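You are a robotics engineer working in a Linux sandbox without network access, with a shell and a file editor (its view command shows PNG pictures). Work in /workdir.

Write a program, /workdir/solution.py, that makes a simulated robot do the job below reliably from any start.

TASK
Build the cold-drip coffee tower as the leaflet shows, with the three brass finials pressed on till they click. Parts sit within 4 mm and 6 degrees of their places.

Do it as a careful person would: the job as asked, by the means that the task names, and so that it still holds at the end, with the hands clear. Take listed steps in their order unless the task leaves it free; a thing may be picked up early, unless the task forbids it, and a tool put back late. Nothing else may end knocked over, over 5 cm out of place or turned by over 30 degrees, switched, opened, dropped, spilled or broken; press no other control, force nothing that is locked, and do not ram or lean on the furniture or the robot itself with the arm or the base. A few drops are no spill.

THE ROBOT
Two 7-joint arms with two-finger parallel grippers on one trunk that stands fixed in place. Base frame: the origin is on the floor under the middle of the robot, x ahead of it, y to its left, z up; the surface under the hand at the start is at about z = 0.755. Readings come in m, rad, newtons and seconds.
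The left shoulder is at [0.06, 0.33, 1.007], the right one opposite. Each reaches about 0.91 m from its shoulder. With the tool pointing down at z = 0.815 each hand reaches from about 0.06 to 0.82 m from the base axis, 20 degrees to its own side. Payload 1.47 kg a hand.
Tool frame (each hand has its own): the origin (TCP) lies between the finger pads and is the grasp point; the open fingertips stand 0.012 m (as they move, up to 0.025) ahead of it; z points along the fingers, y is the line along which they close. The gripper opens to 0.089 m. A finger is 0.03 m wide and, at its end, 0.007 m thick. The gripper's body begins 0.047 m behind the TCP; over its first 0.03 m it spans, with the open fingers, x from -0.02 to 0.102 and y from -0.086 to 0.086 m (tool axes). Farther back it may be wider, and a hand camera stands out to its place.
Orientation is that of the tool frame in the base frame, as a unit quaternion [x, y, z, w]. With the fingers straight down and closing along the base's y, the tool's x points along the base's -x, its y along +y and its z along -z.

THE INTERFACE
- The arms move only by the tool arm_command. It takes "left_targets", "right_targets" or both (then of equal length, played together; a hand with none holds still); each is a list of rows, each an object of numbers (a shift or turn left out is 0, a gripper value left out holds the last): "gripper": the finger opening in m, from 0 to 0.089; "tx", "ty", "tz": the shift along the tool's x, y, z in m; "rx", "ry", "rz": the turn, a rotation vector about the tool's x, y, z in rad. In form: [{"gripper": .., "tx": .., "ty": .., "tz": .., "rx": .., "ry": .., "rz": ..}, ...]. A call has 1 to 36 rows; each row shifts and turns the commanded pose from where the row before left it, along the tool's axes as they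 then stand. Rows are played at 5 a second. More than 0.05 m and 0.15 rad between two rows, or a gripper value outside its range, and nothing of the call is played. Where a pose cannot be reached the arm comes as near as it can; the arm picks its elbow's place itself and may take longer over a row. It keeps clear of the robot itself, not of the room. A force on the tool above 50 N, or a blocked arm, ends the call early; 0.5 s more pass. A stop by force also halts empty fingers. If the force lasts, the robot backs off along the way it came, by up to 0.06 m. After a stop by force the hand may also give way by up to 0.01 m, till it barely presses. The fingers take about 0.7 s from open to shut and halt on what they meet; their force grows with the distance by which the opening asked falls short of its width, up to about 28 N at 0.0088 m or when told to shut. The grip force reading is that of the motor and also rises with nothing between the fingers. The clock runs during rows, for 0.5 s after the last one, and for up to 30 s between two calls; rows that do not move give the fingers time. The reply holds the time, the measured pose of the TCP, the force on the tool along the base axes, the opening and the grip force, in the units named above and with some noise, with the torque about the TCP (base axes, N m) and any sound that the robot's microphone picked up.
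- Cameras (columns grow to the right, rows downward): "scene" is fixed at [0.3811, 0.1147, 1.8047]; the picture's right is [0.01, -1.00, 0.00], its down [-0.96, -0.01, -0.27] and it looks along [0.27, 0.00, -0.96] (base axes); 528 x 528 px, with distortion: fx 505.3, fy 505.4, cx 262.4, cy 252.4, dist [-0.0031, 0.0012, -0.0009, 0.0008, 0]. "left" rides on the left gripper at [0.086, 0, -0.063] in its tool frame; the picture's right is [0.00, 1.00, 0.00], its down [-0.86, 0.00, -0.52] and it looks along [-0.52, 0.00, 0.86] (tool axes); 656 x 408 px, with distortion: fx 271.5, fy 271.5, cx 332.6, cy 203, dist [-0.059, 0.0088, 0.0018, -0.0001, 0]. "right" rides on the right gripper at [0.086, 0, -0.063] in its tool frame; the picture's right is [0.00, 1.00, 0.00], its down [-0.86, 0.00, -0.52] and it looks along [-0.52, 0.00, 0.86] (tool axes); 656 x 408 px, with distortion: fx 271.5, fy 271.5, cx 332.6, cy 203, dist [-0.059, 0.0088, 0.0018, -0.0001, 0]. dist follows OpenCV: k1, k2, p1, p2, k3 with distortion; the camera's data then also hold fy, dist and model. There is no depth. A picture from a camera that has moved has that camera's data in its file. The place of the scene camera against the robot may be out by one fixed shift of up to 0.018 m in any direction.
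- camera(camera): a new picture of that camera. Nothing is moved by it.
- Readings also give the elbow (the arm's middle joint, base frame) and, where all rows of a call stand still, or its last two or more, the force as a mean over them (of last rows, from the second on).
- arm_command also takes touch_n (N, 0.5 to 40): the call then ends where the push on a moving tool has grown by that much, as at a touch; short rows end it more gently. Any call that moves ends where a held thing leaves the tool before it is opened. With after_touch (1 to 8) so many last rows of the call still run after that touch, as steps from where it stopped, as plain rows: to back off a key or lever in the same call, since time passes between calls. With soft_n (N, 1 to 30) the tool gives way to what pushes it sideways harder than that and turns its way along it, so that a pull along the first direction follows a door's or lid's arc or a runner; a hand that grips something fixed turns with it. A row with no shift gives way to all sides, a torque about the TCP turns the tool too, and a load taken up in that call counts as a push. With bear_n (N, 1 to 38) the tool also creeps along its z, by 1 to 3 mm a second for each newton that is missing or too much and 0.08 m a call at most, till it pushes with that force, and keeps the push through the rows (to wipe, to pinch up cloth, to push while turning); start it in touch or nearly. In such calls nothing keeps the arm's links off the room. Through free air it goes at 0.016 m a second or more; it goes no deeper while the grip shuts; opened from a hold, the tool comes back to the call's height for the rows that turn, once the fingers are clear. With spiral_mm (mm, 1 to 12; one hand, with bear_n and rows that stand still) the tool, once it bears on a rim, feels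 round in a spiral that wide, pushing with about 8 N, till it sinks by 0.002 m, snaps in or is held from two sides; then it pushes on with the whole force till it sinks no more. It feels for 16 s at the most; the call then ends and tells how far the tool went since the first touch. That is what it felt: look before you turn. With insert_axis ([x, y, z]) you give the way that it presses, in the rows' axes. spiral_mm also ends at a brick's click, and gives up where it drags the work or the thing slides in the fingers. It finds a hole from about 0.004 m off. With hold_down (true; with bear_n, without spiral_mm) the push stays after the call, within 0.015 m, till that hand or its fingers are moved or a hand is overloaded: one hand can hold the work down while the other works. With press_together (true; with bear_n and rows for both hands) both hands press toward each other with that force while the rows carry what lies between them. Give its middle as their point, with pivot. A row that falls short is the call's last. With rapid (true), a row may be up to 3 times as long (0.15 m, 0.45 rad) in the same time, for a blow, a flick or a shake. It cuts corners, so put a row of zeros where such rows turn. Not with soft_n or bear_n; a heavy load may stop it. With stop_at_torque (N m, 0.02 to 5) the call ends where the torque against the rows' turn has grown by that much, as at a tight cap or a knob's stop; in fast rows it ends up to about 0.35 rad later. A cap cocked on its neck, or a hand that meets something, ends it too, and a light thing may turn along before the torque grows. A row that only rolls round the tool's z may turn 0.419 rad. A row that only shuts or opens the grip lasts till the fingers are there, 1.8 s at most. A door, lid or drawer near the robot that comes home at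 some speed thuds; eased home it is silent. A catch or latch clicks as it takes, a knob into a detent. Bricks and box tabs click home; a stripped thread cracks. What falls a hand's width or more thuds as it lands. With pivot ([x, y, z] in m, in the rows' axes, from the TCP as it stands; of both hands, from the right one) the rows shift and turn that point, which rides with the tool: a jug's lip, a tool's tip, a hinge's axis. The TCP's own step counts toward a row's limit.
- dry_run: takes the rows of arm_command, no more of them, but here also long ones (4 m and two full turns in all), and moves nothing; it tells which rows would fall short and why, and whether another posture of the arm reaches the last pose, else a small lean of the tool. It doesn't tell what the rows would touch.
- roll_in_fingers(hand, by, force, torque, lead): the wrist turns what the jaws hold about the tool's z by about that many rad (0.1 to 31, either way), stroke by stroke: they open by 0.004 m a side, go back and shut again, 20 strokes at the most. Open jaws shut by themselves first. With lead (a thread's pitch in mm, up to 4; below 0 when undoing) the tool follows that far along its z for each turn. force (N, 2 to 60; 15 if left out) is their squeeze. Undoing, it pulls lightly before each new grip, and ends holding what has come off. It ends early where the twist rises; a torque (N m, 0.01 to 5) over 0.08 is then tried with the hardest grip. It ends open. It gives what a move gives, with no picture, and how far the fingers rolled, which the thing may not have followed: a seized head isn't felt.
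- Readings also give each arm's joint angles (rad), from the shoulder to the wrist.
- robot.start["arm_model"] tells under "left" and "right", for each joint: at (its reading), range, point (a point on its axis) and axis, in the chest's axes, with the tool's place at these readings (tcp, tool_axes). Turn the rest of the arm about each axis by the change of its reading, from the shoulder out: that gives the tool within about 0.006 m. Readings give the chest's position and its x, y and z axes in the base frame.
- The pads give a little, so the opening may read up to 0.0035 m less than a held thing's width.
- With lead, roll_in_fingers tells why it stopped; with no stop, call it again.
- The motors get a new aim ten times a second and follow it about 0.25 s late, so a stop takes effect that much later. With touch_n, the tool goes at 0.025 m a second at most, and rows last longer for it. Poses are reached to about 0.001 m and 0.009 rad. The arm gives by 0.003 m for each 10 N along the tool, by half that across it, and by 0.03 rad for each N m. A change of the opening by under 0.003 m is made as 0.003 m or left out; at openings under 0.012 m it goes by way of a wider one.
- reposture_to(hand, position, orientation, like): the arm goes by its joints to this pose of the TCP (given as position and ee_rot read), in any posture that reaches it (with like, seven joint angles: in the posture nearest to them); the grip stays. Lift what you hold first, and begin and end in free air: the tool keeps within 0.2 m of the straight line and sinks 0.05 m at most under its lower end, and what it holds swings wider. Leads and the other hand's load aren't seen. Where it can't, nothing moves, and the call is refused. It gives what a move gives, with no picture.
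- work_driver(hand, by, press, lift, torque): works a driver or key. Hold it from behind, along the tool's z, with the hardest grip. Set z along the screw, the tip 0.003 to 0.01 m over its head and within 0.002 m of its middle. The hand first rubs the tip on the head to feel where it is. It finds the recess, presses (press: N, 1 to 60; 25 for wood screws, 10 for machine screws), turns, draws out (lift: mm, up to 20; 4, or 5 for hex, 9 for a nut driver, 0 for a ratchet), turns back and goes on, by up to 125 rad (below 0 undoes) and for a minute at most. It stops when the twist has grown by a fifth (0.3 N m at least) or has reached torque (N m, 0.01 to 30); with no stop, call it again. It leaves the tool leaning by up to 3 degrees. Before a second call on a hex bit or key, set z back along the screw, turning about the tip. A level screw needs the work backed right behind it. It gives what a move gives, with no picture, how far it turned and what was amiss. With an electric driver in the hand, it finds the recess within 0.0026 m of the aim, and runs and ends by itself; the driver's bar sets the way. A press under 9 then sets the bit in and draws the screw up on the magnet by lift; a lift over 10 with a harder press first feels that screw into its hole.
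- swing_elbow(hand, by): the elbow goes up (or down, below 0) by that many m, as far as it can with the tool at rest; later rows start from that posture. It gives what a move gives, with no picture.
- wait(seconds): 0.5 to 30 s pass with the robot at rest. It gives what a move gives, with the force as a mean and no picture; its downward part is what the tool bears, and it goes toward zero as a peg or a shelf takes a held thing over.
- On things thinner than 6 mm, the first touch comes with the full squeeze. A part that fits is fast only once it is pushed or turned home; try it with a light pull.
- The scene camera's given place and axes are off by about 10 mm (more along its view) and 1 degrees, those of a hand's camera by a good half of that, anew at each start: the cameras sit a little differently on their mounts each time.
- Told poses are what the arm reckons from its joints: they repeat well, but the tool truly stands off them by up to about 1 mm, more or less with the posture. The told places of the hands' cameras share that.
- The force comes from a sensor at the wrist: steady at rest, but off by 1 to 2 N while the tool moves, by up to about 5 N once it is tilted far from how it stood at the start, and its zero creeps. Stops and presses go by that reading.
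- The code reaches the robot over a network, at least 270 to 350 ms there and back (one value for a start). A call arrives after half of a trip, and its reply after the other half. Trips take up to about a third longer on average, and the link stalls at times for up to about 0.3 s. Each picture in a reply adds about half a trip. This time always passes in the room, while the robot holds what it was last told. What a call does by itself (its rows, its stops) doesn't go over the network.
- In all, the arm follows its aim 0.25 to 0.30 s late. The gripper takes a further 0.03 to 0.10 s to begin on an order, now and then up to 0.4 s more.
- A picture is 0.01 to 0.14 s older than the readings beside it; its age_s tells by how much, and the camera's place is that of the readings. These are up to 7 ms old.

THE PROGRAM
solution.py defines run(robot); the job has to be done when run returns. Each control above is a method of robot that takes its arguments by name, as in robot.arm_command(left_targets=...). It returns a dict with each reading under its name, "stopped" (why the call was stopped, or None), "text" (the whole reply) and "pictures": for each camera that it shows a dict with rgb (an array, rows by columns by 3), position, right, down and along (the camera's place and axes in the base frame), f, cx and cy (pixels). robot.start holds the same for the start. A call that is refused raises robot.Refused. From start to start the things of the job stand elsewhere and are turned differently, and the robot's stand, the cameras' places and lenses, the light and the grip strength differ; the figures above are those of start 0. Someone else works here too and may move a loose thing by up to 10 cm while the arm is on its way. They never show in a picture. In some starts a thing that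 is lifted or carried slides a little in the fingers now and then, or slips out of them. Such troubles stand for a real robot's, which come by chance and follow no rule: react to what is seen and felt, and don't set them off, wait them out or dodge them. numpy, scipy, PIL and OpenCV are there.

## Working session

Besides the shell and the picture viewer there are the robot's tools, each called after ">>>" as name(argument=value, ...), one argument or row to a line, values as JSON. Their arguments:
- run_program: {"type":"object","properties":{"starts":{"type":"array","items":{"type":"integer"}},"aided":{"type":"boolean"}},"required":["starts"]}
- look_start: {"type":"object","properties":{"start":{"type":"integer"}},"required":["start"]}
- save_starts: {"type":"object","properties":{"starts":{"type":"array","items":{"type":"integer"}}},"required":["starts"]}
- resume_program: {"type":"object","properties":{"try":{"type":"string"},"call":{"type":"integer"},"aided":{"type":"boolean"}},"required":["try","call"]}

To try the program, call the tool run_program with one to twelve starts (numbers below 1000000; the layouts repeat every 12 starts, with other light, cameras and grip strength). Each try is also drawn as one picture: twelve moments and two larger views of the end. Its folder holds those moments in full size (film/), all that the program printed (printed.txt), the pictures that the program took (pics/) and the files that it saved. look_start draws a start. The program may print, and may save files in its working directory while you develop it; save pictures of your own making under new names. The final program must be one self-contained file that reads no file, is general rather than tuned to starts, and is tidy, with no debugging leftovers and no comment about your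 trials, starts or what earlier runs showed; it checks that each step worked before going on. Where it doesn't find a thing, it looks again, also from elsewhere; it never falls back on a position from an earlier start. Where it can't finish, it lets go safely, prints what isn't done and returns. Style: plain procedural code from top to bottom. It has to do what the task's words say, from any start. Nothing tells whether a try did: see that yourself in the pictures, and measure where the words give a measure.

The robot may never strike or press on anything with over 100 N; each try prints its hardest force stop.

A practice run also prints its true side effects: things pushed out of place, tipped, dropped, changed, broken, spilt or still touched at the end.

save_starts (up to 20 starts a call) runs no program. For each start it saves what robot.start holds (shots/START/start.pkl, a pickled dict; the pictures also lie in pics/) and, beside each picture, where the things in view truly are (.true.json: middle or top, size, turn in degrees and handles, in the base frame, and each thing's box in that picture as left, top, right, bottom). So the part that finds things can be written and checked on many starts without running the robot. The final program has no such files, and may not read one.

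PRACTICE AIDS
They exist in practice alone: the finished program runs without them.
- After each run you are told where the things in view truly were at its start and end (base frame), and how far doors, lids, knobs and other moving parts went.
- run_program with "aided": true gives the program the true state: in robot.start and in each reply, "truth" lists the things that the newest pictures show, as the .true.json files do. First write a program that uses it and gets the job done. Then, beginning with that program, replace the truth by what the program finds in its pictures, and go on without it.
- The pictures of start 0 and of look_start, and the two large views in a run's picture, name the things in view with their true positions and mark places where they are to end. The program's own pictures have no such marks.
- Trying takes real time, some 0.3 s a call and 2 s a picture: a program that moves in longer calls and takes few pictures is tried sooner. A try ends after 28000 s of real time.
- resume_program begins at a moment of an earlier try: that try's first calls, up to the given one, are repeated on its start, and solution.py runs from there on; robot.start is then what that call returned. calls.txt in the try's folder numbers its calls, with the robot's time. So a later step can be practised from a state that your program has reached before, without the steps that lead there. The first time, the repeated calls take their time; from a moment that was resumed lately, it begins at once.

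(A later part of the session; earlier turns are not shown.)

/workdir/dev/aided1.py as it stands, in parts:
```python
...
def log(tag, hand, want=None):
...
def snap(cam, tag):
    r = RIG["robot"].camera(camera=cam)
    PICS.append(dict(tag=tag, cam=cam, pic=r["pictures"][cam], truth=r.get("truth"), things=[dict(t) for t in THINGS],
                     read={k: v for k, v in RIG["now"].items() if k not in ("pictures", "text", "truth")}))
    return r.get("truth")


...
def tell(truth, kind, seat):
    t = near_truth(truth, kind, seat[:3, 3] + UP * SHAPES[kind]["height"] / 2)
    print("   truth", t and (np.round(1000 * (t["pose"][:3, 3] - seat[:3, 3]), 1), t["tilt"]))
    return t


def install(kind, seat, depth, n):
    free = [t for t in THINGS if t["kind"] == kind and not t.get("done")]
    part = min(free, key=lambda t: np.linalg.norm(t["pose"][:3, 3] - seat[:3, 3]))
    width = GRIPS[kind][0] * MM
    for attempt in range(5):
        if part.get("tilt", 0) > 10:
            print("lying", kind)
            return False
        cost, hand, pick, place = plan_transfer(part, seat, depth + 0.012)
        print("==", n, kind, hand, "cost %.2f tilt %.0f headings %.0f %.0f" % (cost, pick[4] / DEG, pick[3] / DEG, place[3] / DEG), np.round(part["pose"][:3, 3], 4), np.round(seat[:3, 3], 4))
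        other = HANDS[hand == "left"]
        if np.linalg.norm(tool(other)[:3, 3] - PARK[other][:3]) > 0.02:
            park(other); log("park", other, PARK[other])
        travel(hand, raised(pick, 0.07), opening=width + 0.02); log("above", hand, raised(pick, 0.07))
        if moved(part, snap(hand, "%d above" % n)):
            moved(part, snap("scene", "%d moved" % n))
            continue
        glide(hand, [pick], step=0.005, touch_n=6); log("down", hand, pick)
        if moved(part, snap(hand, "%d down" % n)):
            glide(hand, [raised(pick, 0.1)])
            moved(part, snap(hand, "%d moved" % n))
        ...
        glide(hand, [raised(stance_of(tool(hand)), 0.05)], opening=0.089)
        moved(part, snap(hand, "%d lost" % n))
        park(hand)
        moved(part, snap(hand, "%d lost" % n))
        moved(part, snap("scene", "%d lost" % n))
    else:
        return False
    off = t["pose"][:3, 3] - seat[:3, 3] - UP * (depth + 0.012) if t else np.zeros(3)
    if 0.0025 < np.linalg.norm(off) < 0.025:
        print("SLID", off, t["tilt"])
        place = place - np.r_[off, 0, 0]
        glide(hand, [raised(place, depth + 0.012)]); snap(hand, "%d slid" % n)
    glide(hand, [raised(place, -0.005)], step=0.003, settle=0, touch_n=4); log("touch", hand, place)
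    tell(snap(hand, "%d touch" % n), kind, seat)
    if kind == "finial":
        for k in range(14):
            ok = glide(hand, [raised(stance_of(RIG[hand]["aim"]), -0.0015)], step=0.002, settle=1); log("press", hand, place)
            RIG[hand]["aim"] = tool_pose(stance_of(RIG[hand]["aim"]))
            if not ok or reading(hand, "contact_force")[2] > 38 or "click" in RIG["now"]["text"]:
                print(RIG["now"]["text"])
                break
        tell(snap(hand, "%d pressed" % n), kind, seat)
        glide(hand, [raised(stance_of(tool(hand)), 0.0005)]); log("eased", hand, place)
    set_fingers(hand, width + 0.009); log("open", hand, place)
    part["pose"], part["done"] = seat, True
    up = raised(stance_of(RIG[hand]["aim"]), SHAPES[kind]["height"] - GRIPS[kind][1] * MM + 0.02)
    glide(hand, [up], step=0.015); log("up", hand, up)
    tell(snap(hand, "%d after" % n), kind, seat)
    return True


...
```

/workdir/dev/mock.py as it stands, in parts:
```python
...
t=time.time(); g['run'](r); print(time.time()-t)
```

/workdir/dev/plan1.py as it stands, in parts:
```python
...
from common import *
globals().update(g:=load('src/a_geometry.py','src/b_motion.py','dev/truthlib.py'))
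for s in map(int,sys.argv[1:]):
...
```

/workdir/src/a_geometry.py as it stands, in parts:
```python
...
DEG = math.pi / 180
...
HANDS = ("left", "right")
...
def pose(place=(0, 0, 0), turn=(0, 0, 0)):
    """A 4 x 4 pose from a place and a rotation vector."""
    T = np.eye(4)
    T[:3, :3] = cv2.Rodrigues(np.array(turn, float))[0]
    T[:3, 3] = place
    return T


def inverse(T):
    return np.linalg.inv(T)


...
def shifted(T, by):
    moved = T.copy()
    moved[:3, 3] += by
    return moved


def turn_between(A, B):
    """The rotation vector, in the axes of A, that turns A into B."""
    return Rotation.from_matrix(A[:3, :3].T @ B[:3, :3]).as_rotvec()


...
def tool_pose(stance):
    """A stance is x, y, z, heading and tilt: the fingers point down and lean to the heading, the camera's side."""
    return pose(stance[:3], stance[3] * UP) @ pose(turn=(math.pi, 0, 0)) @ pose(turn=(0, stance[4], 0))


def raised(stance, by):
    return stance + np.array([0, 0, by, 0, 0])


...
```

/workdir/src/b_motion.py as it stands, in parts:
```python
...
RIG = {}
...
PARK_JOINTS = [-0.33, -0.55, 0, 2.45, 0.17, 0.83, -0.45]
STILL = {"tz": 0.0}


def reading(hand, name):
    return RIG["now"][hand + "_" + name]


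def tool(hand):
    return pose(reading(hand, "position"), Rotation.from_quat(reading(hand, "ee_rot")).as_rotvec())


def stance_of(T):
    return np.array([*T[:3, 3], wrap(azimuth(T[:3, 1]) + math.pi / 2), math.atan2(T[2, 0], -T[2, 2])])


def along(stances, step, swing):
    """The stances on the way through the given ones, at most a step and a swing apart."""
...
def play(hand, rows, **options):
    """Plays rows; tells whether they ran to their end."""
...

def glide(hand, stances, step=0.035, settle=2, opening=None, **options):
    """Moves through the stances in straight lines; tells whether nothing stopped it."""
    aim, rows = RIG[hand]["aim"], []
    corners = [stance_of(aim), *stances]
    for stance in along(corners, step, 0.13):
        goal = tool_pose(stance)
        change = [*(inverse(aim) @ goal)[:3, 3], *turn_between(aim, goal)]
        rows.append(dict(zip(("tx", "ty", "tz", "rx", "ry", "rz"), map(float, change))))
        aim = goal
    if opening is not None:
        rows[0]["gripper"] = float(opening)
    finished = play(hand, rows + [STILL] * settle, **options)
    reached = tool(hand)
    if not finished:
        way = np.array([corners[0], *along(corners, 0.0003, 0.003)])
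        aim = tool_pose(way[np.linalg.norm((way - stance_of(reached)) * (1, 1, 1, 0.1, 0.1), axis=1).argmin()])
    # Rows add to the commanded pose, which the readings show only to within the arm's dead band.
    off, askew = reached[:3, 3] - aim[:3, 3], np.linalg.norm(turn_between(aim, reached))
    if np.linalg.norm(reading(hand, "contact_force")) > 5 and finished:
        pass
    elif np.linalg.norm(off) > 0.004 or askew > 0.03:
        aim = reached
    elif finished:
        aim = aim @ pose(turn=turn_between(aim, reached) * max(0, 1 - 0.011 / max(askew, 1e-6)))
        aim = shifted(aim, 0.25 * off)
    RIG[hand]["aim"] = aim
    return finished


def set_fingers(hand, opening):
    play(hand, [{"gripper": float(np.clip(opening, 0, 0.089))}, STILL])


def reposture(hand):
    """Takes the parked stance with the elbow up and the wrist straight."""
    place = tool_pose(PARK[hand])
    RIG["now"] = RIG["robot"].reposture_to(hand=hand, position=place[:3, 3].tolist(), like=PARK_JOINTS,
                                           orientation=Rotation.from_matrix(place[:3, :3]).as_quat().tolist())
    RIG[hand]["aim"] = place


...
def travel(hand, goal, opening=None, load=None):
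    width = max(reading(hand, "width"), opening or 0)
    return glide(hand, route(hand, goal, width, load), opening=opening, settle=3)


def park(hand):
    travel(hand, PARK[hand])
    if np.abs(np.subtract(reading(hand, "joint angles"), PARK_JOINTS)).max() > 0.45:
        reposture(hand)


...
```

```bash
cd /workdir; for s in 0 1 4 5; do echo "--- $s"; grep -n -E "MOVED|LOST|SLID|no truth|lying|reach|sound|click" runs/006_start$s/printed.txt | cut -c1-250; done; sed -n '/== 12/,/== 13/p' runs/006_start0/printed.txt | cut -c1-260
```

```text
--- 0
13:   MOVED [ 0.678 -0.123  0.801] 0 0.0359026461420324
191:   no truth
193:   no truth
223:   no truth
225:   no truth
286:SLID [ 0.    -0.001 -0.003] 0
--- 1
73:SLID [-0.00065062 -0.0019582  -0.002     ] 1
140:SLID [-0.00388202  0.00091131 -0.001     ] 1
191:   no truth
193:   no truth
222:   no truth
224:   no truth
--- 4
59:SLID [-0.00150588  0.00042161 -0.004     ] 1
100:SLID [-0.001  0.    -0.005] 0
141:SLID [-0.00050588 -0.00057839 -0.003     ] 0
155:SLID [-0.00062265 -0.00152114 -0.004     ] 1
170:SLID [ 0.00115834  0.00046583 -0.003     ] 2
194:   no truth
196:   no truth
225:   no truth
227:   no truth
--- 5
126:SLID [-0.00152981  0.00108999  0.002     ] 0
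140:SLID [-0.00171753  0.00124488  0.002     ] 0
154:SLID [-0.00118816  0.00141628  0.002     ] 0
192:   no truth
194:   no truth
223:   no truth
225:   no truth
== 12 finial left cost 1.43 tilt 30 headings -10 -19 [ 0.634 -0.158  0.76 ] [0.7419 0.0886 0.991 ]
 395.2 above     left  [ 0.6312 -0.1581  0.8625] err [ 0.6 -0.7  0.5] [-0.004 -0.001 -0.006] F [0.1, -0.3, 0.1] M [0.01, 0.01, 0.02] w 0.0387 0.0 q [0.7, 0.82, 0.08, 1.31, -0.56, 0.64, 0.96] {}
 400.1 down      left  [ 0.6311 -0.1584  0.7933] err [ 0.5 -1.   1.3] [-0.004 -0.001 -0.006] F [0.4, -0.3, 0.3] M [0.01, 0.05, 0.02] w 0.0387 0.0 q [0.73, 0.93, 0.03, 1.31, -0.6, 0.52, 1.03] {}
 402.4 shut      left  [ 0.631  -0.1584  0.7933] err [ 0.4 -1.   1.3] [-0.004 -0.001 -0.006] F [0.4, -0.2, 0.3] M [0.01, 0.06, 0.02] w 0.0187 22.6 q [0.73, 0.93, 0.03, 1.31, -0.6, 0.52, 1.03] {}
 404.2 lifted    left  [ 0.6312 -0.1575  0.8182]  F [0.5, -0.4, -0.6] M [0.01, 0.04, 0.02] w 0.0187 23.0 q [0.72, 0.88, 0.04, 1.32, -0.59, 0.56, 1.01] {}
   truth (array([ 0., -1., 25.]), 1)
 411.1 hover     left  [0.7396 0.0908 1.0488] err [ 0.9  1.1 -0.2] [-0.002 -0.004 -0.004] F [0.3, -0.2, -0.6] M [-0.01, 0.02, 0.01] w 0.0187 22.8 q [0.13, 0.49, 0.27, 1.36, -0.18, 0.79, 0.1] {}
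   truth (array([ 0.1,  1.4, 24. ]), 1)
 414.9 touch     left  [0.739  0.0903 1.0257] err [0.3 0.6 2.7] [-0.001  0.002 -0.003] F [0.2, -0.7, 0.4] M [0.02, 0.03, 0.04] w 0.0187 22.8 q [0.13, 0.49, 0.27, 1.43, -0.19, 0.71, 0.11] {'stopped': 'stopped in row 11 '}
   truth (array([0.1, 0.4, 1. ]), 1)
 416.8 press     left  [0.7389 0.0908 1.0256] err [0.2 1.1 2.6] [-0.002  0.005 -0.006] F [0.3, -0.9, 2.4] M [-0.01, 0.03, 0.03] w 0.0187 22.7 q [0.13, 0.49, 0.27, 1.44, -0.19, 0.71, 0.11] {}
 418.1 press     left  [0.7388 0.0905 1.0256] err [0.1 0.8 2.6] [-0.003  0.007 -0.003] F [0.2, -1.1, 3.4] M [0.02, 0.04, 0.04] w 0.0187 22.7 q [0.13, 0.49, 0.27, 1.44, -0.19, 0.7, 0.11] {}
 419.4 press     left  [0.7388 0.0902 1.0255] err [0.1 0.5 2.5] [-0.003  0.007 -0.003] F [-0.1, -0.9, 4.4] M [0.03, 0.05, 0.05] w 0.0187 22.6 q [0.13, 0.49, 0.27, 1.44, -0.19, 0.7, 0.11] {}
 420.8 press     left  [0.7389 0.0905 1.0255] err [0.2 0.8 2.5] [-0.004  0.011 -0.004] F [-0.1, -1.1, 6.1] M [0.03, 0.07, 0.04] w 0.0187 23.1 q [0.13, 0.49, 0.27, 1.44, -0.19, 0.7, 0.11] {}
 422.1 press     left  [0.7391 0.0901 1.0255] err [0.4 0.4 2.5] [-0.001  0.013 -0.005] F [-0.4, -0.7, 7.0] M [0.03, 0.08, 0.03] w 0.0187 23.2 q [0.13, 0.49, 0.27, 1.44, -0.19, 0.7, 0.11] {}
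 423.4 press     left  [0.7395 0.0903 1.0254] err [0.8 0.6 2.4] [-0.003  0.013 -0.006] F [-0.5, -0.9, 8.5] M [0.04, 0.09, 0.04] w 0.0187 23.2 q [0.13, 0.49, 0.27, 1.44, -0.19, 0.69, 0.11] {}
 424.7 press     left  [0.739  0.0904 1.0254] err [0.3 0.7 2.4] [-0.003  0.015 -0.005] F [-0.3, -0.9, 9.3] M [0.01, 0.09, 0.03] w 0.0187 22.9 q [0.13, 0.49, 0.27, 1.45, -0.19, 0.69, 0.11] {}
 426.1 press     left  [0.7398 0.0902 1.025 ] err [1.1 0.5 2. ] [-0.002  0.017 -0.005] F [-0.8, -0.7, 11.3] M [0.02, 0.09, 0.03] w 0.0187 22.9 q [0.13, 0.49, 0.27, 1.45, -0.19, 0.68, 0.11] {}
 427.4 press     left  [0.7396 0.0897 1.025 ] err [ 0.9 -0.   2. ] [-0.     0.019 -0.005] F [-1.0, -0.1, 12.3] M [0.03, 0.05, 0.03] w 0.0187 22.9 q [0.13, 0.49, 0.27, 1.45, -0.19, 0.68, 0.11] {}
 428.6 press     left  [0.7396 0.0898 1.0249] err [0.9 0.1 1.9] [-0.001  0.024 -0.005] F [-1.2, -0.3, 13.9] M [0.02, 0.04, 0.03] w 0.0187 23.3 q [0.13, 0.49, 0.27, 1.45, -0.19, 0.68, 0.11] {}
 429.9 press     left  [0.7396 0.0899 1.0248] err [0.9 0.2 1.8] [-0.001  0.024 -0.005] F [-1.2, -0.3, 14.8] M [0.01, 0.03, 0.02] w 0.0187 22.4 q [0.13, 0.48, 0.27, 1.46, -0.19, 0.67, 0.11] {}
 431.2 press     left  [0.7398 0.09   1.0239] err [1.1 0.3 0.9] [-0.     0.019 -0.005] F [-1.0, -0.2, 15.7] M [0.06, 0.08, 0.01] w 0.0187 22.8 q [0.13, 0.49, 0.27, 1.45, -0.19, 0.68, 0.11] {'heard': 'snap'}
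 432.6 press     left  [0.74   0.09   1.0239] err [1.3 0.3 0.9] [-0.     0.019 -0.005] F [-1.1, -0.2, 16.6] M [0.06, 0.09, 0.01] w 0.0187 22.7 q [0.13, 0.49, 0.27, 1.45, -0.19, 0.68, 0.11] {}
 433.9 press     left  [0.7401 0.0898 1.0238] err [1.4 0.1 0.8] [ 0.     0.025 -0.002] F [-1.1, -0.2, 18.3] M [0.07, 0.04, 0.02] w 0.0187 22.8 q [0.13, 0.49, 0.27, 1.45, -0.19, 0.67, 0.11] {}
   truth (array([ 1.1, -0.6,  0. ]), 1)
 435.9 eased     left  [0.7397 0.0905 1.0239] err [1.  0.8 0.9] [-0.001  0.024 -0.005] F [-0.3, -0.5, 2.8] M [-0.07, 0.1, 0.0] w 0.0187 22.5 q [0.13, 0.48, 0.27, 1.46, -0.19, 0.67, 0.11] {}
 437.4 open      left  [0.7399 0.0904 1.0223] err [ 1.2  0.7 -0.7] [-0.001  0.024 -0.005] F [0.6, -0.1, -0.1] M [-0.01, 0.06, -0.01] w 0.0279 0.0 q [0.13, 0.48, 0.27, 1.46, -0.19, 0.66, 0.11] {}
 439.3 up        left  [0.7408 0.0906 1.0646] err [ 0.8  0.6 -2.6] [-0.002 -0.001 -0.003] F [0.4, -0.6, 0.4] M [0.06, 0.08, 0.04] w 0.0279 0.0 q [0.13, 0.47, 0.27, 1.36, -0.18, 0.78, 0.1] {}
   truth (array([-0.9, -0.6,  0. ]), 0)
== 13 finial left cost 1.85 tilt 30 headings -13 3 [ 0.6326 -0.208   0.76  ] [0.6475 0.1499 0.991 ]
```

View /workdir/runs/006_start0/film.png

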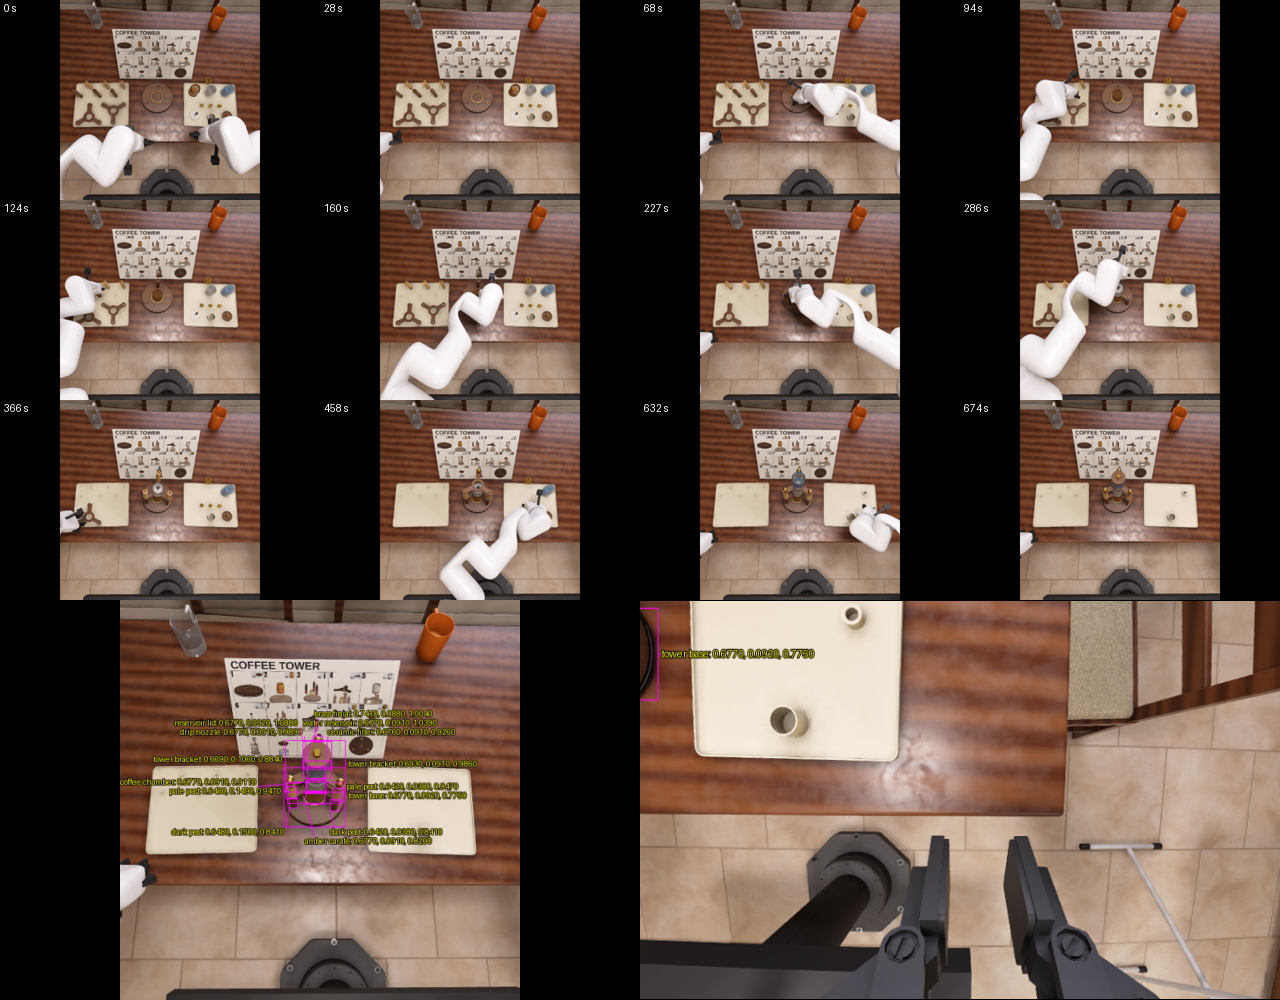

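```bash
cd /workdir; for s in 0 1 4 5; do echo "--- $s"; awk '/== 1[234] /{print; n=0} / press /{n++; last=$0; if($0~/heard/) print n, $0} /eased/{print "last", last}' runs/006_start$s/printed.txt | sed 's/ M \[.*\] w/ w/; s/q \[[^]]*\]//' | cut -c1-200; grep heard runs/006_start$s/printed.txt | grep -v press | cut -c1-40,180-; done; grep -E "==|truth|SLID" runs/006_start4/printed.txt | awk '/==/{printf "\n%s %s %s: ",$2,$3,$4; next} {gsub(/truth|array|[()\[\] ]/,""); printf "%s | ",$0}'
```

```text
--- 0
== 12 finial left cost 1.43 tilt 30 headings -10 -19 [ 0.634 -0.158  0.76 ] [0.7419 0.0886 0.991 ]
12  431.2 press     left  [0.7398 0.09   1.0239] err [1.1 0.3 0.9] [-0.     0.019 -0.005] F [-1.0, -0.2, 15.7] w 0.0187 22.8  {'heard': 'snap'}
last  433.9 press     left  [0.7401 0.0898 1.0238] err [1.4 0.1 0.8] [ 0.     0.025 -0.002] F [-1.1, -0.2, 18.3] w 0.0187 22.8  {}
== 13 finial left cost 1.85 tilt 30 headings -13 3 [ 0.6326 -0.208   0.76  ] [0.6475 0.1499 0.991 ]
11  487.9 press     left  [0.6448 0.1496 1.0234] err [ 0.7 -0.1  0.4] [-0.006  0.013 -0.006] F [0.1, 1.1, 16.9] w 0.0185 27.4  {'heard': 'snap'}
last  491.9 press     left  [0.6453 0.1493 1.0233] err [ 1.2 -0.4  0.3] [-0.008  0.017 -0.007] F [-1.0, 1.4, 22.1] w 0.0185 27.3  {}
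== 14 finial right cost 0.72 tilt 24 headings -53 32 [ 0.6312 -0.258   0.76  ] [0.6416 0.0375 0.991 ]
last  549.5 press     right [0.6401 0.0381 1.0227] err [1.  2.2 0. ] [-0.002  0.019  0.007] F [-0.8, -1.3, 24.2] w 0.0187 23.5  {}
--- 1
== 12 finial right cost 0.82 tilt 30 headings 64 23 [ 0.632 -0.295  0.76 ] [ 0.7415 -0.0419  0.991 ]
last  418.6 press     right [ 0.7391 -0.0426  1.0244] err [0.8 0.7 1.4] [ 0.002  0.031 -0.002] F [-1.2, -0.6, 19.4] w 0.0188 24.6  {}
== 13 finial right cost 1.61 tilt 18 headings -22 31 [ 0.632 -0.345  0.76 ] [0.6516 0.0258 0.991 ]
9  466.0 press     right [0.6482 0.023  1.0207] err [-0.1 -0.9 -1.4] [-0.     0.017 -0.001] F [0.0, -1.1, 12.4] w 0.0188 26.9  {'heard': 'snap'}
last  472.2 press     right [0.6494 0.0238 1.0203] err [ 1.1 -0.1 -1.8] [ 0.001  0.028 -0.   ] F [-0.7, -1.2, 18.3] w 0.0188 26.7  {}
== 14 finial right cost 0.68 tilt 12 headings -66 33 [ 0.632 -0.395  0.76 ] [ 0.6379 -0.0859  0.991 ]
last  526.4 press     right [ 0.6366 -0.0876  1.0185] err [ 2.1  0.5 -2.7] [-0.006  0.029  0.002] F [-1.3, -0.5, 19.7] w 0.0188 21.6  {}
--- 4
== 12 finial right cost 0.81 tilt 30 headings 75 31 [ 0.582 -0.195  0.76 ] [0.6898 0.0535 0.991 ]
last  434.1 press     right [0.6869 0.0516 1.0264] err [1.2 0.3 0.4] [ 0.002  0.026 -0.001] F [-0.8, 0.2, 19.7] w 0.0187 23.7  {}
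== 13 finial right cost 1.52 tilt 18 headings -21 39 [ 0.582 -0.245  0.76 ] [0.5887 0.1029 0.991 ]
last  490.1 press     right [0.5878 0.1012 1.0221] err [2.1 0.7 0. ] [0.001 0.028 0.001] F [-1.0, -0.2, 20.6] w 0.0187 22.3  {}
== 14 finial right cost 0.72 tilt 18 headings -66 31 [ 0.582 -0.295  0.76 ] [ 0.5965 -0.0094  0.991 ]
last  546.2 press     right [ 0.5948 -0.0106  1.0196] err [ 1.6  0.8 -2.5] [0.003 0.022 0.001] F [-0.8, 0.0, 19.4] w 0.0187 22.5  {}
--- 5
== 12 finial right cost 0.67 tilt 24 headings 69 16 [ 0.582 -0.245  0.76 ] [ 0.6698 -0.0287  0.991 ]
last  411.9 press     right [ 0.6685 -0.0277  1.0237] err [1.6 1.8 1. ] [ 0.005  0.028 -0.   ] F [-1.7, -0.4, 20.5] w 0.0189 24.0  {}
== 13 finial right cost 1.25 tilt 6 headings -16 35 [ 0.582 -0.295  0.76 ] [0.5775 0.0359 0.991 ]
9  460.3 press     right [0.5767 0.0351 1.0191] err [ 0.7  0.3 -0.9] [ 0.     0.013 -0.001] F [-0.6, -0.1, 14.4] w 0.0184 22.9  {'heard': 'snap'}
last  466.3 press     right [0.5777 0.0358 1.0187] err [ 1.7  1.  -1.3] [ 0.004  0.022 -0.001] F [-1.8, -0.5, 22.3] w 0.0184 21.8  {}
== 14 finial right cost 0.70 tilt 12 headings -62 37 [ 0.582 -0.345  0.76 ] [ 0.5677 -0.0762  0.991 ]
8  513.0 press     right [ 0.5652 -0.0784  1.0197] err [ 0.8  0.3 -1.5] [ 0.004  0.016 -0.001] F [-1.8, -0.5, 13.5] w 0.0189 23.2  {'heard': 'snap'}
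last  520.2 press     right [ 0.5666 -0.0772  1.0175] err [ 2.2  1.5 -3.7] [ 0.003  0.026 -0.001] F [-2.6, -0.8, 21.7] w 0.0189 23.8  {}

1 carafe right: 1.,1.,25.,0 | 1.,0.,18.,0 | 1.,0.,0.,0 | 1.,0.,0.,0 | 
2 dark post: 0.,0.,25.,0 | 0.2,-0.5,27.,0 | -0.8,-0.5,0.,1 | -1.8,0.5,0.,0 | 
3 dark post: 0.,0.,24.,0 | -0.7,0.1,27.,1 | -0.7,0.1,0.,0 | -0.7,-0.9,0.,0 | 
4 dark post: -1.,0.,24.,0 | -1.5,0.4,24.,1 | SLID-0.001505880.00042161-0.0041 | 0.5,0.4,0.,1 | 0.5,0.4,0.,0 | 
5 bracket left: -1.,0.,24.,0 | 0.1,-1.5,34.,0 | 0.1,-1.5,0.,0 | 0.1,-0.5,0.,0 | 
6 chamber right: -1.,0.,24.,0 | 0.,0.,24.,0 | 0.,0.,0.,0 | 0.,0.,0.,0 | 
7 filter right: 0.,0.,25.,0 | -1.,0.,59.,0 | SLID-0.0010.-0.0050 | 1.,0.,0.,0 | 1.,0.,0.,0 | 
8 pale post: 0.,0.,25.,0 | 0.2,-0.5,25.,1 | 0.2,-0.5,0.,1 | -0.8,-0.5,0.,0 | 
9 pale post: 0.,0.,25.,0 | -0.7,0.1,25.,0 | 0.3,0.1,0.,0 | -0.7,-0.9,0.,0 | 
10 pale post: 1.,0.,25.,0 | -0.5,-0.6,23.,0 | SLID-0.00050588-0.00057839-0.0030 | 0.5,0.4,0.,0 | -0.5,0.4,0.,0 | 
11 bracket left: -1.,0.3,25.,0 | -0.6,-1.5,32.,1 | SLID-0.00062265-0.00152114-0.0041 | 0.1,0.6,0.,0 | -0.9,0.6,0.,0 | 
12 finial right: 0.,0.,25.,0 | 1.2,0.5,23.,2 | SLID0.001158340.00046583-0.0032 | -0.8,0.5,1.,2 | 0.2,0.5,1.,1 | -0.8,-0.5,1.,0 | 
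13 finial right: no | no | 107.,298.,232.,0 | 100.3,-49.9,1.,0 | 100.3,-49.9,1.,0 | 101.3,-48.9,1.,0 | 100.3,-49.9,1.,0 | 
14 finial right: no | no | 107.,348.,232.,0 | 92.5,62.4,1.,0 | 92.5,62.4,1.,0 | 92.5,62.4,1.,0 | 92.5,62.4,1.,0 | 
15 nozzle right: 0.,1.,25.,0 | 2.,1.,34.,0 | 1.,1.,0.,0 | 1.,1.,0.,0 | 
16 reservoir right: 0.,0.,25.,0 | 1.,0.,25.,1 | 2.,0.,-1.,1 | 1.,1.,0.,0 | 
17 lid right: 0.,0.,24.,0 | 2.,0.,17.,0 | 2.,0.,-1.,0 | 2.,0.,-1.,0 | 
```

```bash
cd /workdir; sed -n '/== 4 /,/== 12/p' runs/006_start4/printed.txt | sed 's/ M \[.*\] w/ w/; s/q \[[^]]*\]//' | cut -c1-170 | grep -v -E " up | open "; sed -n '/== 9 /,/== 10/p' runs/006_start1/printed.txt | sed 's/ M \[.*\] w/ w/; s/q \[[^]]*\]//' | cut -c1-170;  sed -n '/== 10 /,/== 11/p' runs/006_start1/printed.txt | sed 's/ M \[.*\] w/ w/; s/q \[[^]]*\]//' | cut -c1-170; ls -la --time-style=full-iso runs/006_start*/printed.txt
```

```text
== 4 dark post left cost 0.08 tilt 12 headings 13 -82 [0.646 0.465 0.76 ] [ 0.5965 -0.0094  0.779 ]
 132.7 above     left  [0.6443 0.4645 0.927 ] err [ 0.2 -0.1  1.8] [ 0.008 -0.001  0.006] F [-0.1, -0.2, 0.0] w 0.0415 0.0  {}
 137.5 down      left  [0.6446 0.4646 0.8566] err [0.5 0.  1.4] [ 0.008 -0.001  0.006] F [-0.1, -0.4, 0.1] w 0.0415 0.0  {}
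 139.6 shut      left  [0.6446 0.4646 0.8567] err [0.5 0.  1.5] [ 0.008 -0.001  0.006] F [-0.1, -0.4, 0.0] w 0.0215 22.9  {}
 141.4 lifted    left  [0.6442 0.4645 0.8811]  F [-0.1, -0.4, -0.4] w 0.0215 22.3  {}
   truth (array([-1.,  0., 24.]), 0)
 148.8 hover     left  [ 0.5951 -0.0073  0.9003] err [-1.1  0.2 -1.9] [-0.003 -0.005  0.006] F [0.1, -1.0, -0.1] w 0.0215 22.7  {}
   truth (array([-1.5,  0.4, 24. ]), 1)
SLID [-0.00150588  0.00042161 -0.004     ] 1
 154.7 touch     left  [ 0.5972 -0.0078  0.8758] err [-0.6  0.1 -2.4] [-0.003 -0.005  0.006] F [0.0, -0.4, 0.5] w 0.0215 22.0  {'stopped': 'stopped in row 11 '}
   truth (array([0.5, 0.4, 0. ]), 1)
   truth (array([0.5, 0.4, 0. ]), 0)
== 5 bracket left cost 1.55 tilt 24 headings -123 -56 [0.5511 0.2834 0.76  ] [0.625 0.049 0.879]
 165.0 above     left  [0.5766 0.3222 0.8616] err [0.4 0.2 1.4] [ 0.    -0.004 -0.003] F [0.0, -0.8, 0.5] w 0.0395 0.0  {}
 169.8 down      left  [0.5766 0.322  0.7911] err [0.4 0.  0.9] [ 0.    -0.004 -0.003] F [0.0, -0.9, 0.3] w 0.0395 0.0  {}
 172.1 shut      left  [0.5765 0.3221 0.7912] err [0.3 0.1 1. ] [-0.004 -0.006 -0.001] F [0.2, -1.1, 0.7] w 0.0213 27.6  {}
 174.0 lifted    left  [0.576  0.3224 0.8159]  F [-0.1, -0.9, -0.1] w 0.0213 27.6  {}
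   truth (array([-1.,  0., 24.]), 0)
 180.7 hover     left  [0.5984 0.0863 0.9444] err [-0.8 -0.9 -0.8] [ 0.004 -0.002  0.003] F [0.2, -1.0, -0.3] w 0.0213 27.8  {}
   truth (array([ 0.1, -1.5, 34. ]), 0)
 184.9 touch     left  [0.5994 0.0861 0.9107] err [ 0.2 -1.1  1.5] [ 0.004 -0.002  0.003] F [-0.1, -1.1, 0.8] w 0.0208 28.1  {'stopped': 'stopped in row 14 '}
   truth (array([ 0.1, -1.5,  0. ]), 0)
   truth (array([ 0.1, -0.5,  0. ]), 0)
== 6 chamber right cost 0.08 tilt 18 headings -41 34 [ 0.66 -0.24  0.76] [0.625 0.049 0.877]
 194.2 park      left  [0.4506 0.4491 1.0522] err [ 0.6 -0.9  2.2] [ 0.003 -0.001  0.003] F [0.1, -0.9, -0.2] w 0.0288 0.0  {}
 197.8 above     right [ 0.6581 -0.2378  0.8854] err [-0.   0.6 -0.2] [-0.003  0.001 -0.004] F [0.2, 0.0, 0.1] w 0.0725 0.0  {}
 202.4 down      right [ 0.6587 -0.2386  0.815 ] err [ 0.6 -0.2 -0.6] [-0.003  0.001 -0.004] F [0.5, -0.3, -0.1] w 0.0725 0.0  {}
 204.7 shut      right [ 0.6587 -0.2386  0.8152] err [ 0.6 -0.2 -0.4] [-0.003  0.001 -0.004] F [0.4, -0.4, 0.0] w 0.0508 22.7  {}
 206.6 lifted    right [ 0.658  -0.239   0.8398]  F [0.2, -0.2, -0.8] w 0.0508 23.3  {}
   truth (array([-1.,  0., 24.]), 0)
 213.5 hover     right [0.623  0.0479 0.9561] err [ 0.1  0.3 -0.5] [-0.001  0.     0.001] F [0.2, -0.3, -1.1] w 0.0505 21.1  {}
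   truth (array([ 0.,  0., 24.]), 0)
 217.1 touch     right [0.6226 0.0479 0.9324] err [-0.3  0.3 -0.2] [-0.002  0.     0.003] F [-0.1, -0.3, 0.2] w 0.0505 21.7  {'stopped': 'stopped in row 10 '}
   truth (array([0., 0., 0.]), 0)
   truth (array([0., 0., 0.]), 0)
== 7 filter right cost 1.33 tilt 30 headings -39 4 [ 0.525 -0.155  0.76 ] [0.625 0.049 0.893]
 227.5 above     right [ 0.5216 -0.1523  0.909 ] err [ 0.1 -0.2  0.2] [-0.002 -0.001  0.001] F [0.2, -0.1, 0.0] w 0.0328 0.3  {}
 232.3 down      right [ 0.5218 -0.1524  0.8396] err [ 0.3 -0.3  0.8] [-0.002 -0.001  0.001] F [0.3, 0.1, 0.0] w 0.0328 0.0  {}
 234.6 shut      right [ 0.5218 -0.1524  0.8397] err [ 0.3 -0.3  0.9] [-0.002 -0.001  0.001] F [0.3, 0.0, 0.1] w 0.0127 27.6  {}
 236.5 lifted    right [ 0.5214 -0.1521  0.8646]  F [0.1, -0.3, -0.1] w 0.0127 27.7  {}
   truth (array([ 0.,  0., 25.]), 0)
 242.4 hover     right [0.6206 0.0485 1.0357] err [ 0.1 -0.2 -0.1] [-0.001 -0.002 -0.001] F [0.0, -0.3, 0.0] w 0.0127 27.9  {}
   truth (array([-1.,  0., 59.]), 0)
SLID [-0.001  0.    -0.005] 0
 250.9 touch     right [0.6219 0.0489 0.9773] err [0.4 0.2 0.5] [-0.001 -0.002 -0.001] F [0.1, -0.2, 0.4] w 0.0127 28.2  {'stopped': 'stopped in row 24 '}
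   truth (array([1., 0., 0.]), 0)
   truth (array([1., 0., 0.]), 0)
== 8 pale post left cost 0.05 tilt 18 headings 30 -24 [0.683 0.223 0.76 ] [0.6898 0.0535 0.889 ]
 260.3 park      right [ 0.4516 -0.4503  1.0497] err [ 1.6 -0.3 -0.3] [ 0.002 -0.003  0.   ] F [0.3, -0.2, 0.2] w 0.0215 0.1  {}
 264.0 above     left  [0.6803 0.2212 0.9173] err [ 0.1 -0.1 -0.8] [0.008 0.    0.003] F [0.1, -0.3, -0.1] w 0.042 0.1  {}
 268.7 down      left  [0.6799 0.2213 0.8482] err [-0.3 -0.   0.1] [ 0.006 -0.     0.003] F [0.0, 0.1, -0.3] w 0.042 0.1  {}
 270.7 shut      left  [0.6799 0.2212 0.8483] err [-0.3 -0.1  0.2] [ 0.006 -0.     0.003] F [0.0, -0.2, -0.1] w 0.0215 24.2  {}
 272.6 lifted    left  [0.6803 0.2214 0.8736]  F [-0.2, -0.2, -0.6] w 0.0215 23.9  {}
   truth (array([ 0.,  0., 25.]), 0)
 278.2 hover     left  [0.6872 0.0542 1.0024] err [ 0.4 -0.7 -0.7] [ 0.002 -0.001 -0.001] F [0.1, -0.7, -0.1] w 0.0215 23.9  {}
   truth (array([ 0.2, -0.5, 25. ]), 1)
 281.9 touch     left  [0.6872 0.0545 0.9776] err [ 0.4 -0.4  0.5] [ 0.002 -0.001 -0.001] F [-0.4, -0.6, 0.4] w 0.0215 23.9  {'stopped': 'stopped in row 11 '}
   truth (array([ 0.2, -0.5,  0. ]), 1)
   truth (array([-0.8, -0.5,  0. ]), 0)
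== 9 pale post left cost 0.00 tilt 12 headings -2 -23 [0.688 0.313 0.76 ] [0.5887 0.1029 0.889 ]
 291.8 above     left  [0.6866 0.3127 0.9183] err [ 0.6 -0.4  1.1] [ 0.002 -0.001  0.005] F [0.0, -0.5, -0.2] w 0.0415 0.1  {}
 296.7 down      left  [0.6857 0.3136 0.8474] err [-0.3  0.5  0.2] [ 0.002 -0.001  0.005] F [-0.2, -0.5, 0.1] w 0.0415 0.1  {}
 298.9 shut      left  [0.6858 0.3135 0.8477] err [-0.2  0.4  0.5] [ 0.002 -0.001  0.005] F [-0.3, -0.7, 0.0] w 0.022 25.4  {}
 300.8 lifted    left  [0.686  0.3131 0.8723]  F [0.1, -0.6, -0.3] w 0.022 25.3  {}
   truth (array([ 0.,  0., 25.]), 0)
 305.9 hover     left  [0.5868 0.1035 1.0017] err [-0.1 -0.2 -0.5] [ 0.002 -0.007  0.003] F [0.2, -0.6, -0.2] w 0.022 25.4  {}
   truth (array([-0.7,  0.1, 25. ]), 0)
 309.7 touch     left  [0.5873 0.1032 0.9765] err [ 0.4 -0.5  0.3] [ 0.004 -0.008  0.004] F [-0.3, -0.3, 0.2] w 0.022 25.8  {'stopped': 'stopped in row 11 '}
   truth (array([0.3, 0.1, 0. ]), 0)
   truth (array([-0.7, -0.9,  0. ]), 0)
== 10 pale post left cost 0.00 tilt 12 headings 7 -32 [0.692 0.41  0.76 ] [ 0.5965 -0.0094  0.889 ]
 319.9 above     left  [0.6899 0.4099 0.9182] err [-0.2  0.1  1. ] [ 0.007 -0.004 -0.   ] F [-0.3, -0.6, -0.1] w 0.0415 0.0  {}
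 324.8 down      left  [0.6895 0.4103 0.8475] err [-0.6  0.5  0.3] [ 0.007 -0.004 -0.   ] F [-0.2, -0.5, -0.1] w 0.0415 0.0  {}
 327.0 shut      left  [0.6895 0.4103 0.8476] err [-0.6  0.5  0.4] [ 0.007 -0.004 -0.   ] F [-0.1, -0.2, 0.2] w 0.0215 24.0  {}
 328.9 lifted    left  [0.6903 0.4098 0.8724]  F [0.2, -0.5, -0.7] w 0.0215 24.4  {}
   truth (array([ 1.,  0., 25.]), 0)
 337.9 hover     left  [ 0.5942 -0.0089  1.0002] err [-0.7 -0.5 -2. ] [ 0.002 -0.01   0.   ] F [0.2, -0.6, 0.0] w 0.0215 24.6  {}
   truth (array([-0.5, -0.6, 23. ]), 0)
SLID [-0.00050588 -0.00057839 -0.003     ] 0
 343.8 touch     left  [ 0.5948 -0.0077  0.9766] err [-0.6  0.1 -2.6] [ 0.002 -0.01   0.   ] F [-0.1, -0.7, 0.6] w 0.0215 24.4  {'stopped': 'stopped in row 11 '}
   truth (array([0.5, 0.4, 0. ]), 0)
   truth (array([-0.5,  0.4,  0. ]), 0)
== 11 bracket left cost 0.68 tilt 30 headings 57 -56 [0.5258 0.4169 0.76  ] [0.625 0.049 0.981]
 355.0 above     left  [0.4987 0.379  0.8629] err [-1.8  1.   2.4] [0.005 0.005 0.005] F [0.1, 0.3, -0.5] w 0.0395 0.0  {}
 359.9 down      left  [0.4988 0.379  0.7913] err [-1.7  1.   0.8] [0.005 0.005 0.005] F [0.0, 0.1, -0.6] w 0.0395 0.1  {}
 362.1 shut      left  [0.4989 0.3789 0.7914] err [-1.6  0.9  0.9] [0.002 0.003 0.007] F [0.3, 0.4, -0.4] w 0.0213 27.8  {}
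 364.0 lifted    left  [0.4992 0.3786 0.816 ]  F [-0.2, 0.2, -0.8] w 0.0213 28.1  {}
   truth (array([-1. ,  0.3, 25. ]), 0)
 373.6 hover     left  [0.599  0.0858 1.0462] err [-0.1 -1.6 -1.3] [-0.002 -0.011 -0.001] F [0.1, -1.6, -0.1] w 0.0213 27.7  {}
   truth (array([-0.6, -1.5, 32. ]), 1)
SLID [-0.00062265 -0.00152114 -0.004     ] 1
 380.2 touch     left  [0.5998 0.0885 1.0125] err [ 0.1 -0.4 -3. ] [ 0.    -0.006  0.001] F [0.0, -1.4, 0.9] w 0.0213 28.4  {'stopped': 'stopped in row 14 '}
   truth (array([0.1, 0.6, 0. ]), 0)
   truth (array([-0.9,  0.6,  0. ]), 0)
== 12 finial right cost 0.81 tilt 30 headings 75 31 [ 0.582 -0.195  0.76 ] [0.6898 0.0535 0.991 ]
== 9 pale post left cost 0.02 tilt 18 headings 11 -27 [0.736 0.222 0.76 ] [0.6516 0.0258 0.889 ]
 286.9 above     left  [0.7334 0.221  0.9178] err [ 0.6 -0.4 -0.3] [-0.003  0.002  0.006] F [0.1, 0.2, 0.2] w 0.0416 0.1  {}
 291.4 down      left  [0.7328 0.2204 0.848 ] err [ 0.  -1.  -0.1] [-0.001  0.003  0.006] F [0.1, 0.3, 0.3] w 0.0416 0.0  {}
 293.4 shut      left  [0.7328 0.2206 0.8482] err [ 0.  -0.8  0.1] [-0.001  0.003  0.006] F [0.1, 0.4, 0.2] w 0.0216 24.4  {}
 295.3 lifted    left  [0.7328 0.221  0.8734]  F [0.0, 0.2, -0.1] w 0.0216 24.9  {}
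   truth (array([ 1., -1., 25.]), 1)
 300.1 hover     left  [0.6475 0.0275 1.0028] err [-1.2  0.2 -0.3] [ 0.002 -0.003  0.006] F [0.2, 0.3, -0.2] w 0.0216 25.0  {}
   truth (array([-0.6, -0.8, 26. ]), 1)
 303.8 touch     left  [0.6482 0.0267 0.9768] err [-0.5 -0.6 -0.3] [ 0.002 -0.003  0.006] F [0.1, 0.4, 0.7] w 0.0216 24.2  {'stopped': 'stopped in row 11 '}
   truth (array([-0.6, -0.8,  0. ]), 1)
 305.7 open      left  [0.6482 0.0268 0.9768] err [-0.5 -0.5 -0.3] [ 0.002 -0.003  0.006] F [0.1, 0.5, 0.0] w 0.0304 0.1  {}
 308.2 up        left  [0.6482 0.0273 1.0527] err [-0.4 -0.  -0.1] [ 0.003 -0.001  0.006] F [0.2, 0.2, 0.0] w 0.0304 0.1  {}
   truth (array([-0.6, -0.8,  0. ]), 0)
== 10 pale post left cost 0.07 tilt 24 headings -41 -36 [0.731 0.319 0.76 ] [ 0.6379 -0.0859  0.889 ]
== 10 pale post left cost 0.07 tilt 24 headings -41 -36 [0.731 0.319 0.76 ] [ 0.6379 -0.0859  0.889 ]
 313.7 above     left  [0.7287 0.322  0.9188] err [ 1.3 -0.1  0.1] [-0.003  0.002  0.004] F [0.2, 0.3, 0.0] w 0.0416 0.0  {}
 318.4 down      left  [0.7293 0.3213 0.8481] err [ 1.9 -0.8 -0.6] [-0.004 -0.001  0.003] F [0.2, 0.4, 0.1] w 0.0416 0.2  {}
 320.6 shut      left  [0.7294 0.3213 0.8484] err [ 2.  -0.8 -0.3] [-0.004  0.001  0.006] F [0.1, 0.3, 0.1] w 0.0216 24.8  {}
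 322.5 lifted    left  [0.7292 0.3218 0.8738]  F [0.3, 0.3, -0.4] w 0.0216 24.7  {}
   truth (array([ 0.,  1., 25.]), 1)
 330.0 hover     left  [ 0.6325 -0.0831  1.0029] err [-1.5  0.  -0.8] [-0.002  0.     0.006] F [0.2, 0.3, -0.3] w 0.0216 25.0  {}
   truth (array([-3.9,  0.9, 25. ]), 1)
SLID [-0.00388202  0.00091131 -0.001     ] 1
 335.6 touch     left  [ 0.6373 -0.0843  0.9769] err [-0.6 -0.3 -1.8] [-0.002  0.     0.006] F [0.3, 0.4, 0.7] w 0.0216 24.9  {'stopped': 'stopped in row 11 '}
   truth (array([ 0.1, -0.1,  0. ]), 0)
 337.5 open      left  [ 0.6373 -0.0843  0.9769] err [-0.6 -0.3 -1.8] [-0.002  0.     0.006] F [0.2, 0.3, 0.2] w 0.0304 0.0  {}
 340.0 up        left  [ 0.6369 -0.0844  1.0531] err [-1.  -0.3  0.1] [-0.002  0.     0.006] F [0.2, 0.3, 0.0] w 0.0304 0.0  {}
   truth (array([ 0.1, -0.1,  0. ]), 0)
== 11 bracket left cost 0.64 tilt 24 headings -57 -67 [0.5638 0.3081 0.76  ] [ 0.677 -0.034  0.981]
-rw-r--r-- 1 agent agent 42528 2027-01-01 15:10:36.991499820 +0000 runs/006_start0/printed.txt
-rw-r--r-- 1 agent agent 42834 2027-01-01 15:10:06.423500866 +0000 runs/006_start1/printed.txt
-rw-r--r-- 1 agent agent 42382 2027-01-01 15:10:24.130877411 +0000 runs/006_start4/printed.txt
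-rw-r--r-- 1 agent agent 42910 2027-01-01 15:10:06.529391961 +0000 runs/006_start5/printed.txt
```

```bash
cd /workdir; python - <<'E'
s=open('src/b_motion.py').read()
a=s.index('def glide('); b=s.index('def set_fingers')
s=s[:a]+'''def track_aim(hand, aim, finished):
    """Rows add to the commanded pose, which readings show only within a dead band: a Kalman filter follows it."""
    reached, moved = tool(hand), aim[:3, 3] - RIG[hand]["aim"][:3, 3]
    off = np.r_[reached[:3, 3] - aim[:3, 3], aim[:3, :3] @ turn_between(aim, reached)]
    lever = np.eye(6)
    lever[:3, 3:] = np.cross(np.eye(3), -moved)
    drift = 0.0002 + 0.001 * np.linalg.norm(moved) + (0 if finished else 0.0005)
    doubt = lever @ RIG[hand]["doubt"] @ lever.T + np.diag([drift] * 3 + [0.0005] * 3) ** 2
    if np.linalg.norm(off[:3]) > 0.006 or np.linalg.norm(off[3:]) > 0.04:
        doubt = doubt + 400 * DEAD_BAND
    gain = doubt @ np.linalg.inv(doubt + DEAD_BAND)
    change = gain @ off
    RIG[hand]["aim"] = shifted(aim @ pose(turn=aim[:3, :3].T @ change[3:]), change[:3])
    RIG[hand]["doubt"] = doubt - gain @ doubt


def glide(hand, stances, step=0.035, settle=2, opening=None, pressing=False, **options):
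    """Moves through the stances in straight lines; tells whether nothing stopped it."""
    aim, rows = RIG[hand]["aim"], []
    corners = [stance_of(aim), *stances]
    for stance in along(corners, step, 0.13):
        goal = tool_pose(stance)
        change = [*(inverse(aim) @ goal)[:3, 3], *turn_between(aim, goal)]
        rows.append(dict(zip(("tx", "ty", "tz", "rx", "ry", "rz"), map(float, change))))
        aim = goal
    if opening is not None:
        rows[0]["gripper"] = float(opening)
    finished = play(hand, rows + [STILL] * settle, **options)
    if not finished:
        way = np.array([corners[0], *along(corners, 0.0003, 0.003)])
        aim = tool_pose(way[np.linalg.norm((way - stance_of(tool(hand))) * (1, 1, 1, 0.1, 0.1), axis=1).argmin()])
    if pressing and finished:
        RIG[hand]["aim"] = aim
    else:
        track_aim(hand, aim, finished)
    return finished


'''+s[b:]
s=s.replace('''STILL = {"tz": 0.0}
''','''STILL = {"tz": 0.0}
DEAD_BAND = np.diag([0.0005] * 3 + [0.004] * 3) ** 2
''')
s=s.replace('''    RIG[hand]["aim"] = place
''','''    RIG[hand].update(aim=tool(hand), doubt=DEAD_BAND)
''')
open('src/b_motion.py','w').write(s)
s=open('dev/aided1.py').read()
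a=s.index('        for k in range(14):'); b=s.index('        tell(snap(hand, "%d pressed" % n)')
s=s[:a]+'''        touched = stance_of(RIG[hand]["aim"]); zero = reading(hand, "contact_force")[2]
        for k in range(1, 14):
            ok = glide(hand, [raised(touched, -0.004 * k)], step=0.002, settle=1, pressing=True); log("press", hand, place)
            if not ok or reading(hand, "contact_force")[2] - zero > 38 or RIG["now"].get("heard"):
                print(RIG["now"]["text"][-200:])
                break
'''+s[b:]
s=s.replace('''glide(hand, [raised(stance_of(tool(hand)), 0.0005)]); log("eased", hand, place)''','''glide(hand, [raised(touched, -0.001)], step=0.01, pressing=True); log("eased", hand, place)''')
s=s.replace('''            print("lying", kind)
''','''            print("lying", kind)
            for h in (-50, 20, 70):
                st = np.array([*part["centre"][:2], 0.93, h * DEG, 5 * DEG])
                hand = HANDS[int(st[1] < 0)]
                park(HANDS[hand == "left"])
                travel(hand, st, opening=0.07); snap(hand, "%d lying" % n)
''')
s=s.replace('''    if 0.0025 < np.linalg.norm(off) < 0.025:''','''    if t:
        print("   in hand", np.round(1000 * (t["pose"][:3, 3] - (tool(hand) @ part["grip"])[:3, 3]), 1), t["tilt"])
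    if 0.0025 < np.linalg.norm(off) < 0.025:''')
open('dev/aided1.py','w').write(s)
E
cat src/a_geometry.py src/b_motion.py dev/truthlib.py dev/aided1.py > solution.py; python dev/mock.py 3 | cut -c1-110 | tail -5; python - <<'E'
import numpy as np
m=np.array([0.3,0,0.]); th=np.array([0,0,0.01])
print(np.cross(np.eye(3),-m)@th, np.cross(th,m))
E
```

```text
 440.0 open      right [ 0.5825 -0.0894  1.0125] err [-0.  0. -6.] [ 0. -0. -0.] F [0.0, 0.0, 0.0] M [0.0, 0.0
 441.8 up        right [ 0.5825 -0.0894  1.0555] err [0. 0. 0.] [ 0. -0. -0.] F [0.0, 0.0, 0.0] M [0.0, 0.0, 0
   truth (array([  -0.5, -205.6, -231. ]), 0)
lying nozzle
50.51677870750427
[0.    0.003 0.   ] [0.    0.003 0.   ]
```

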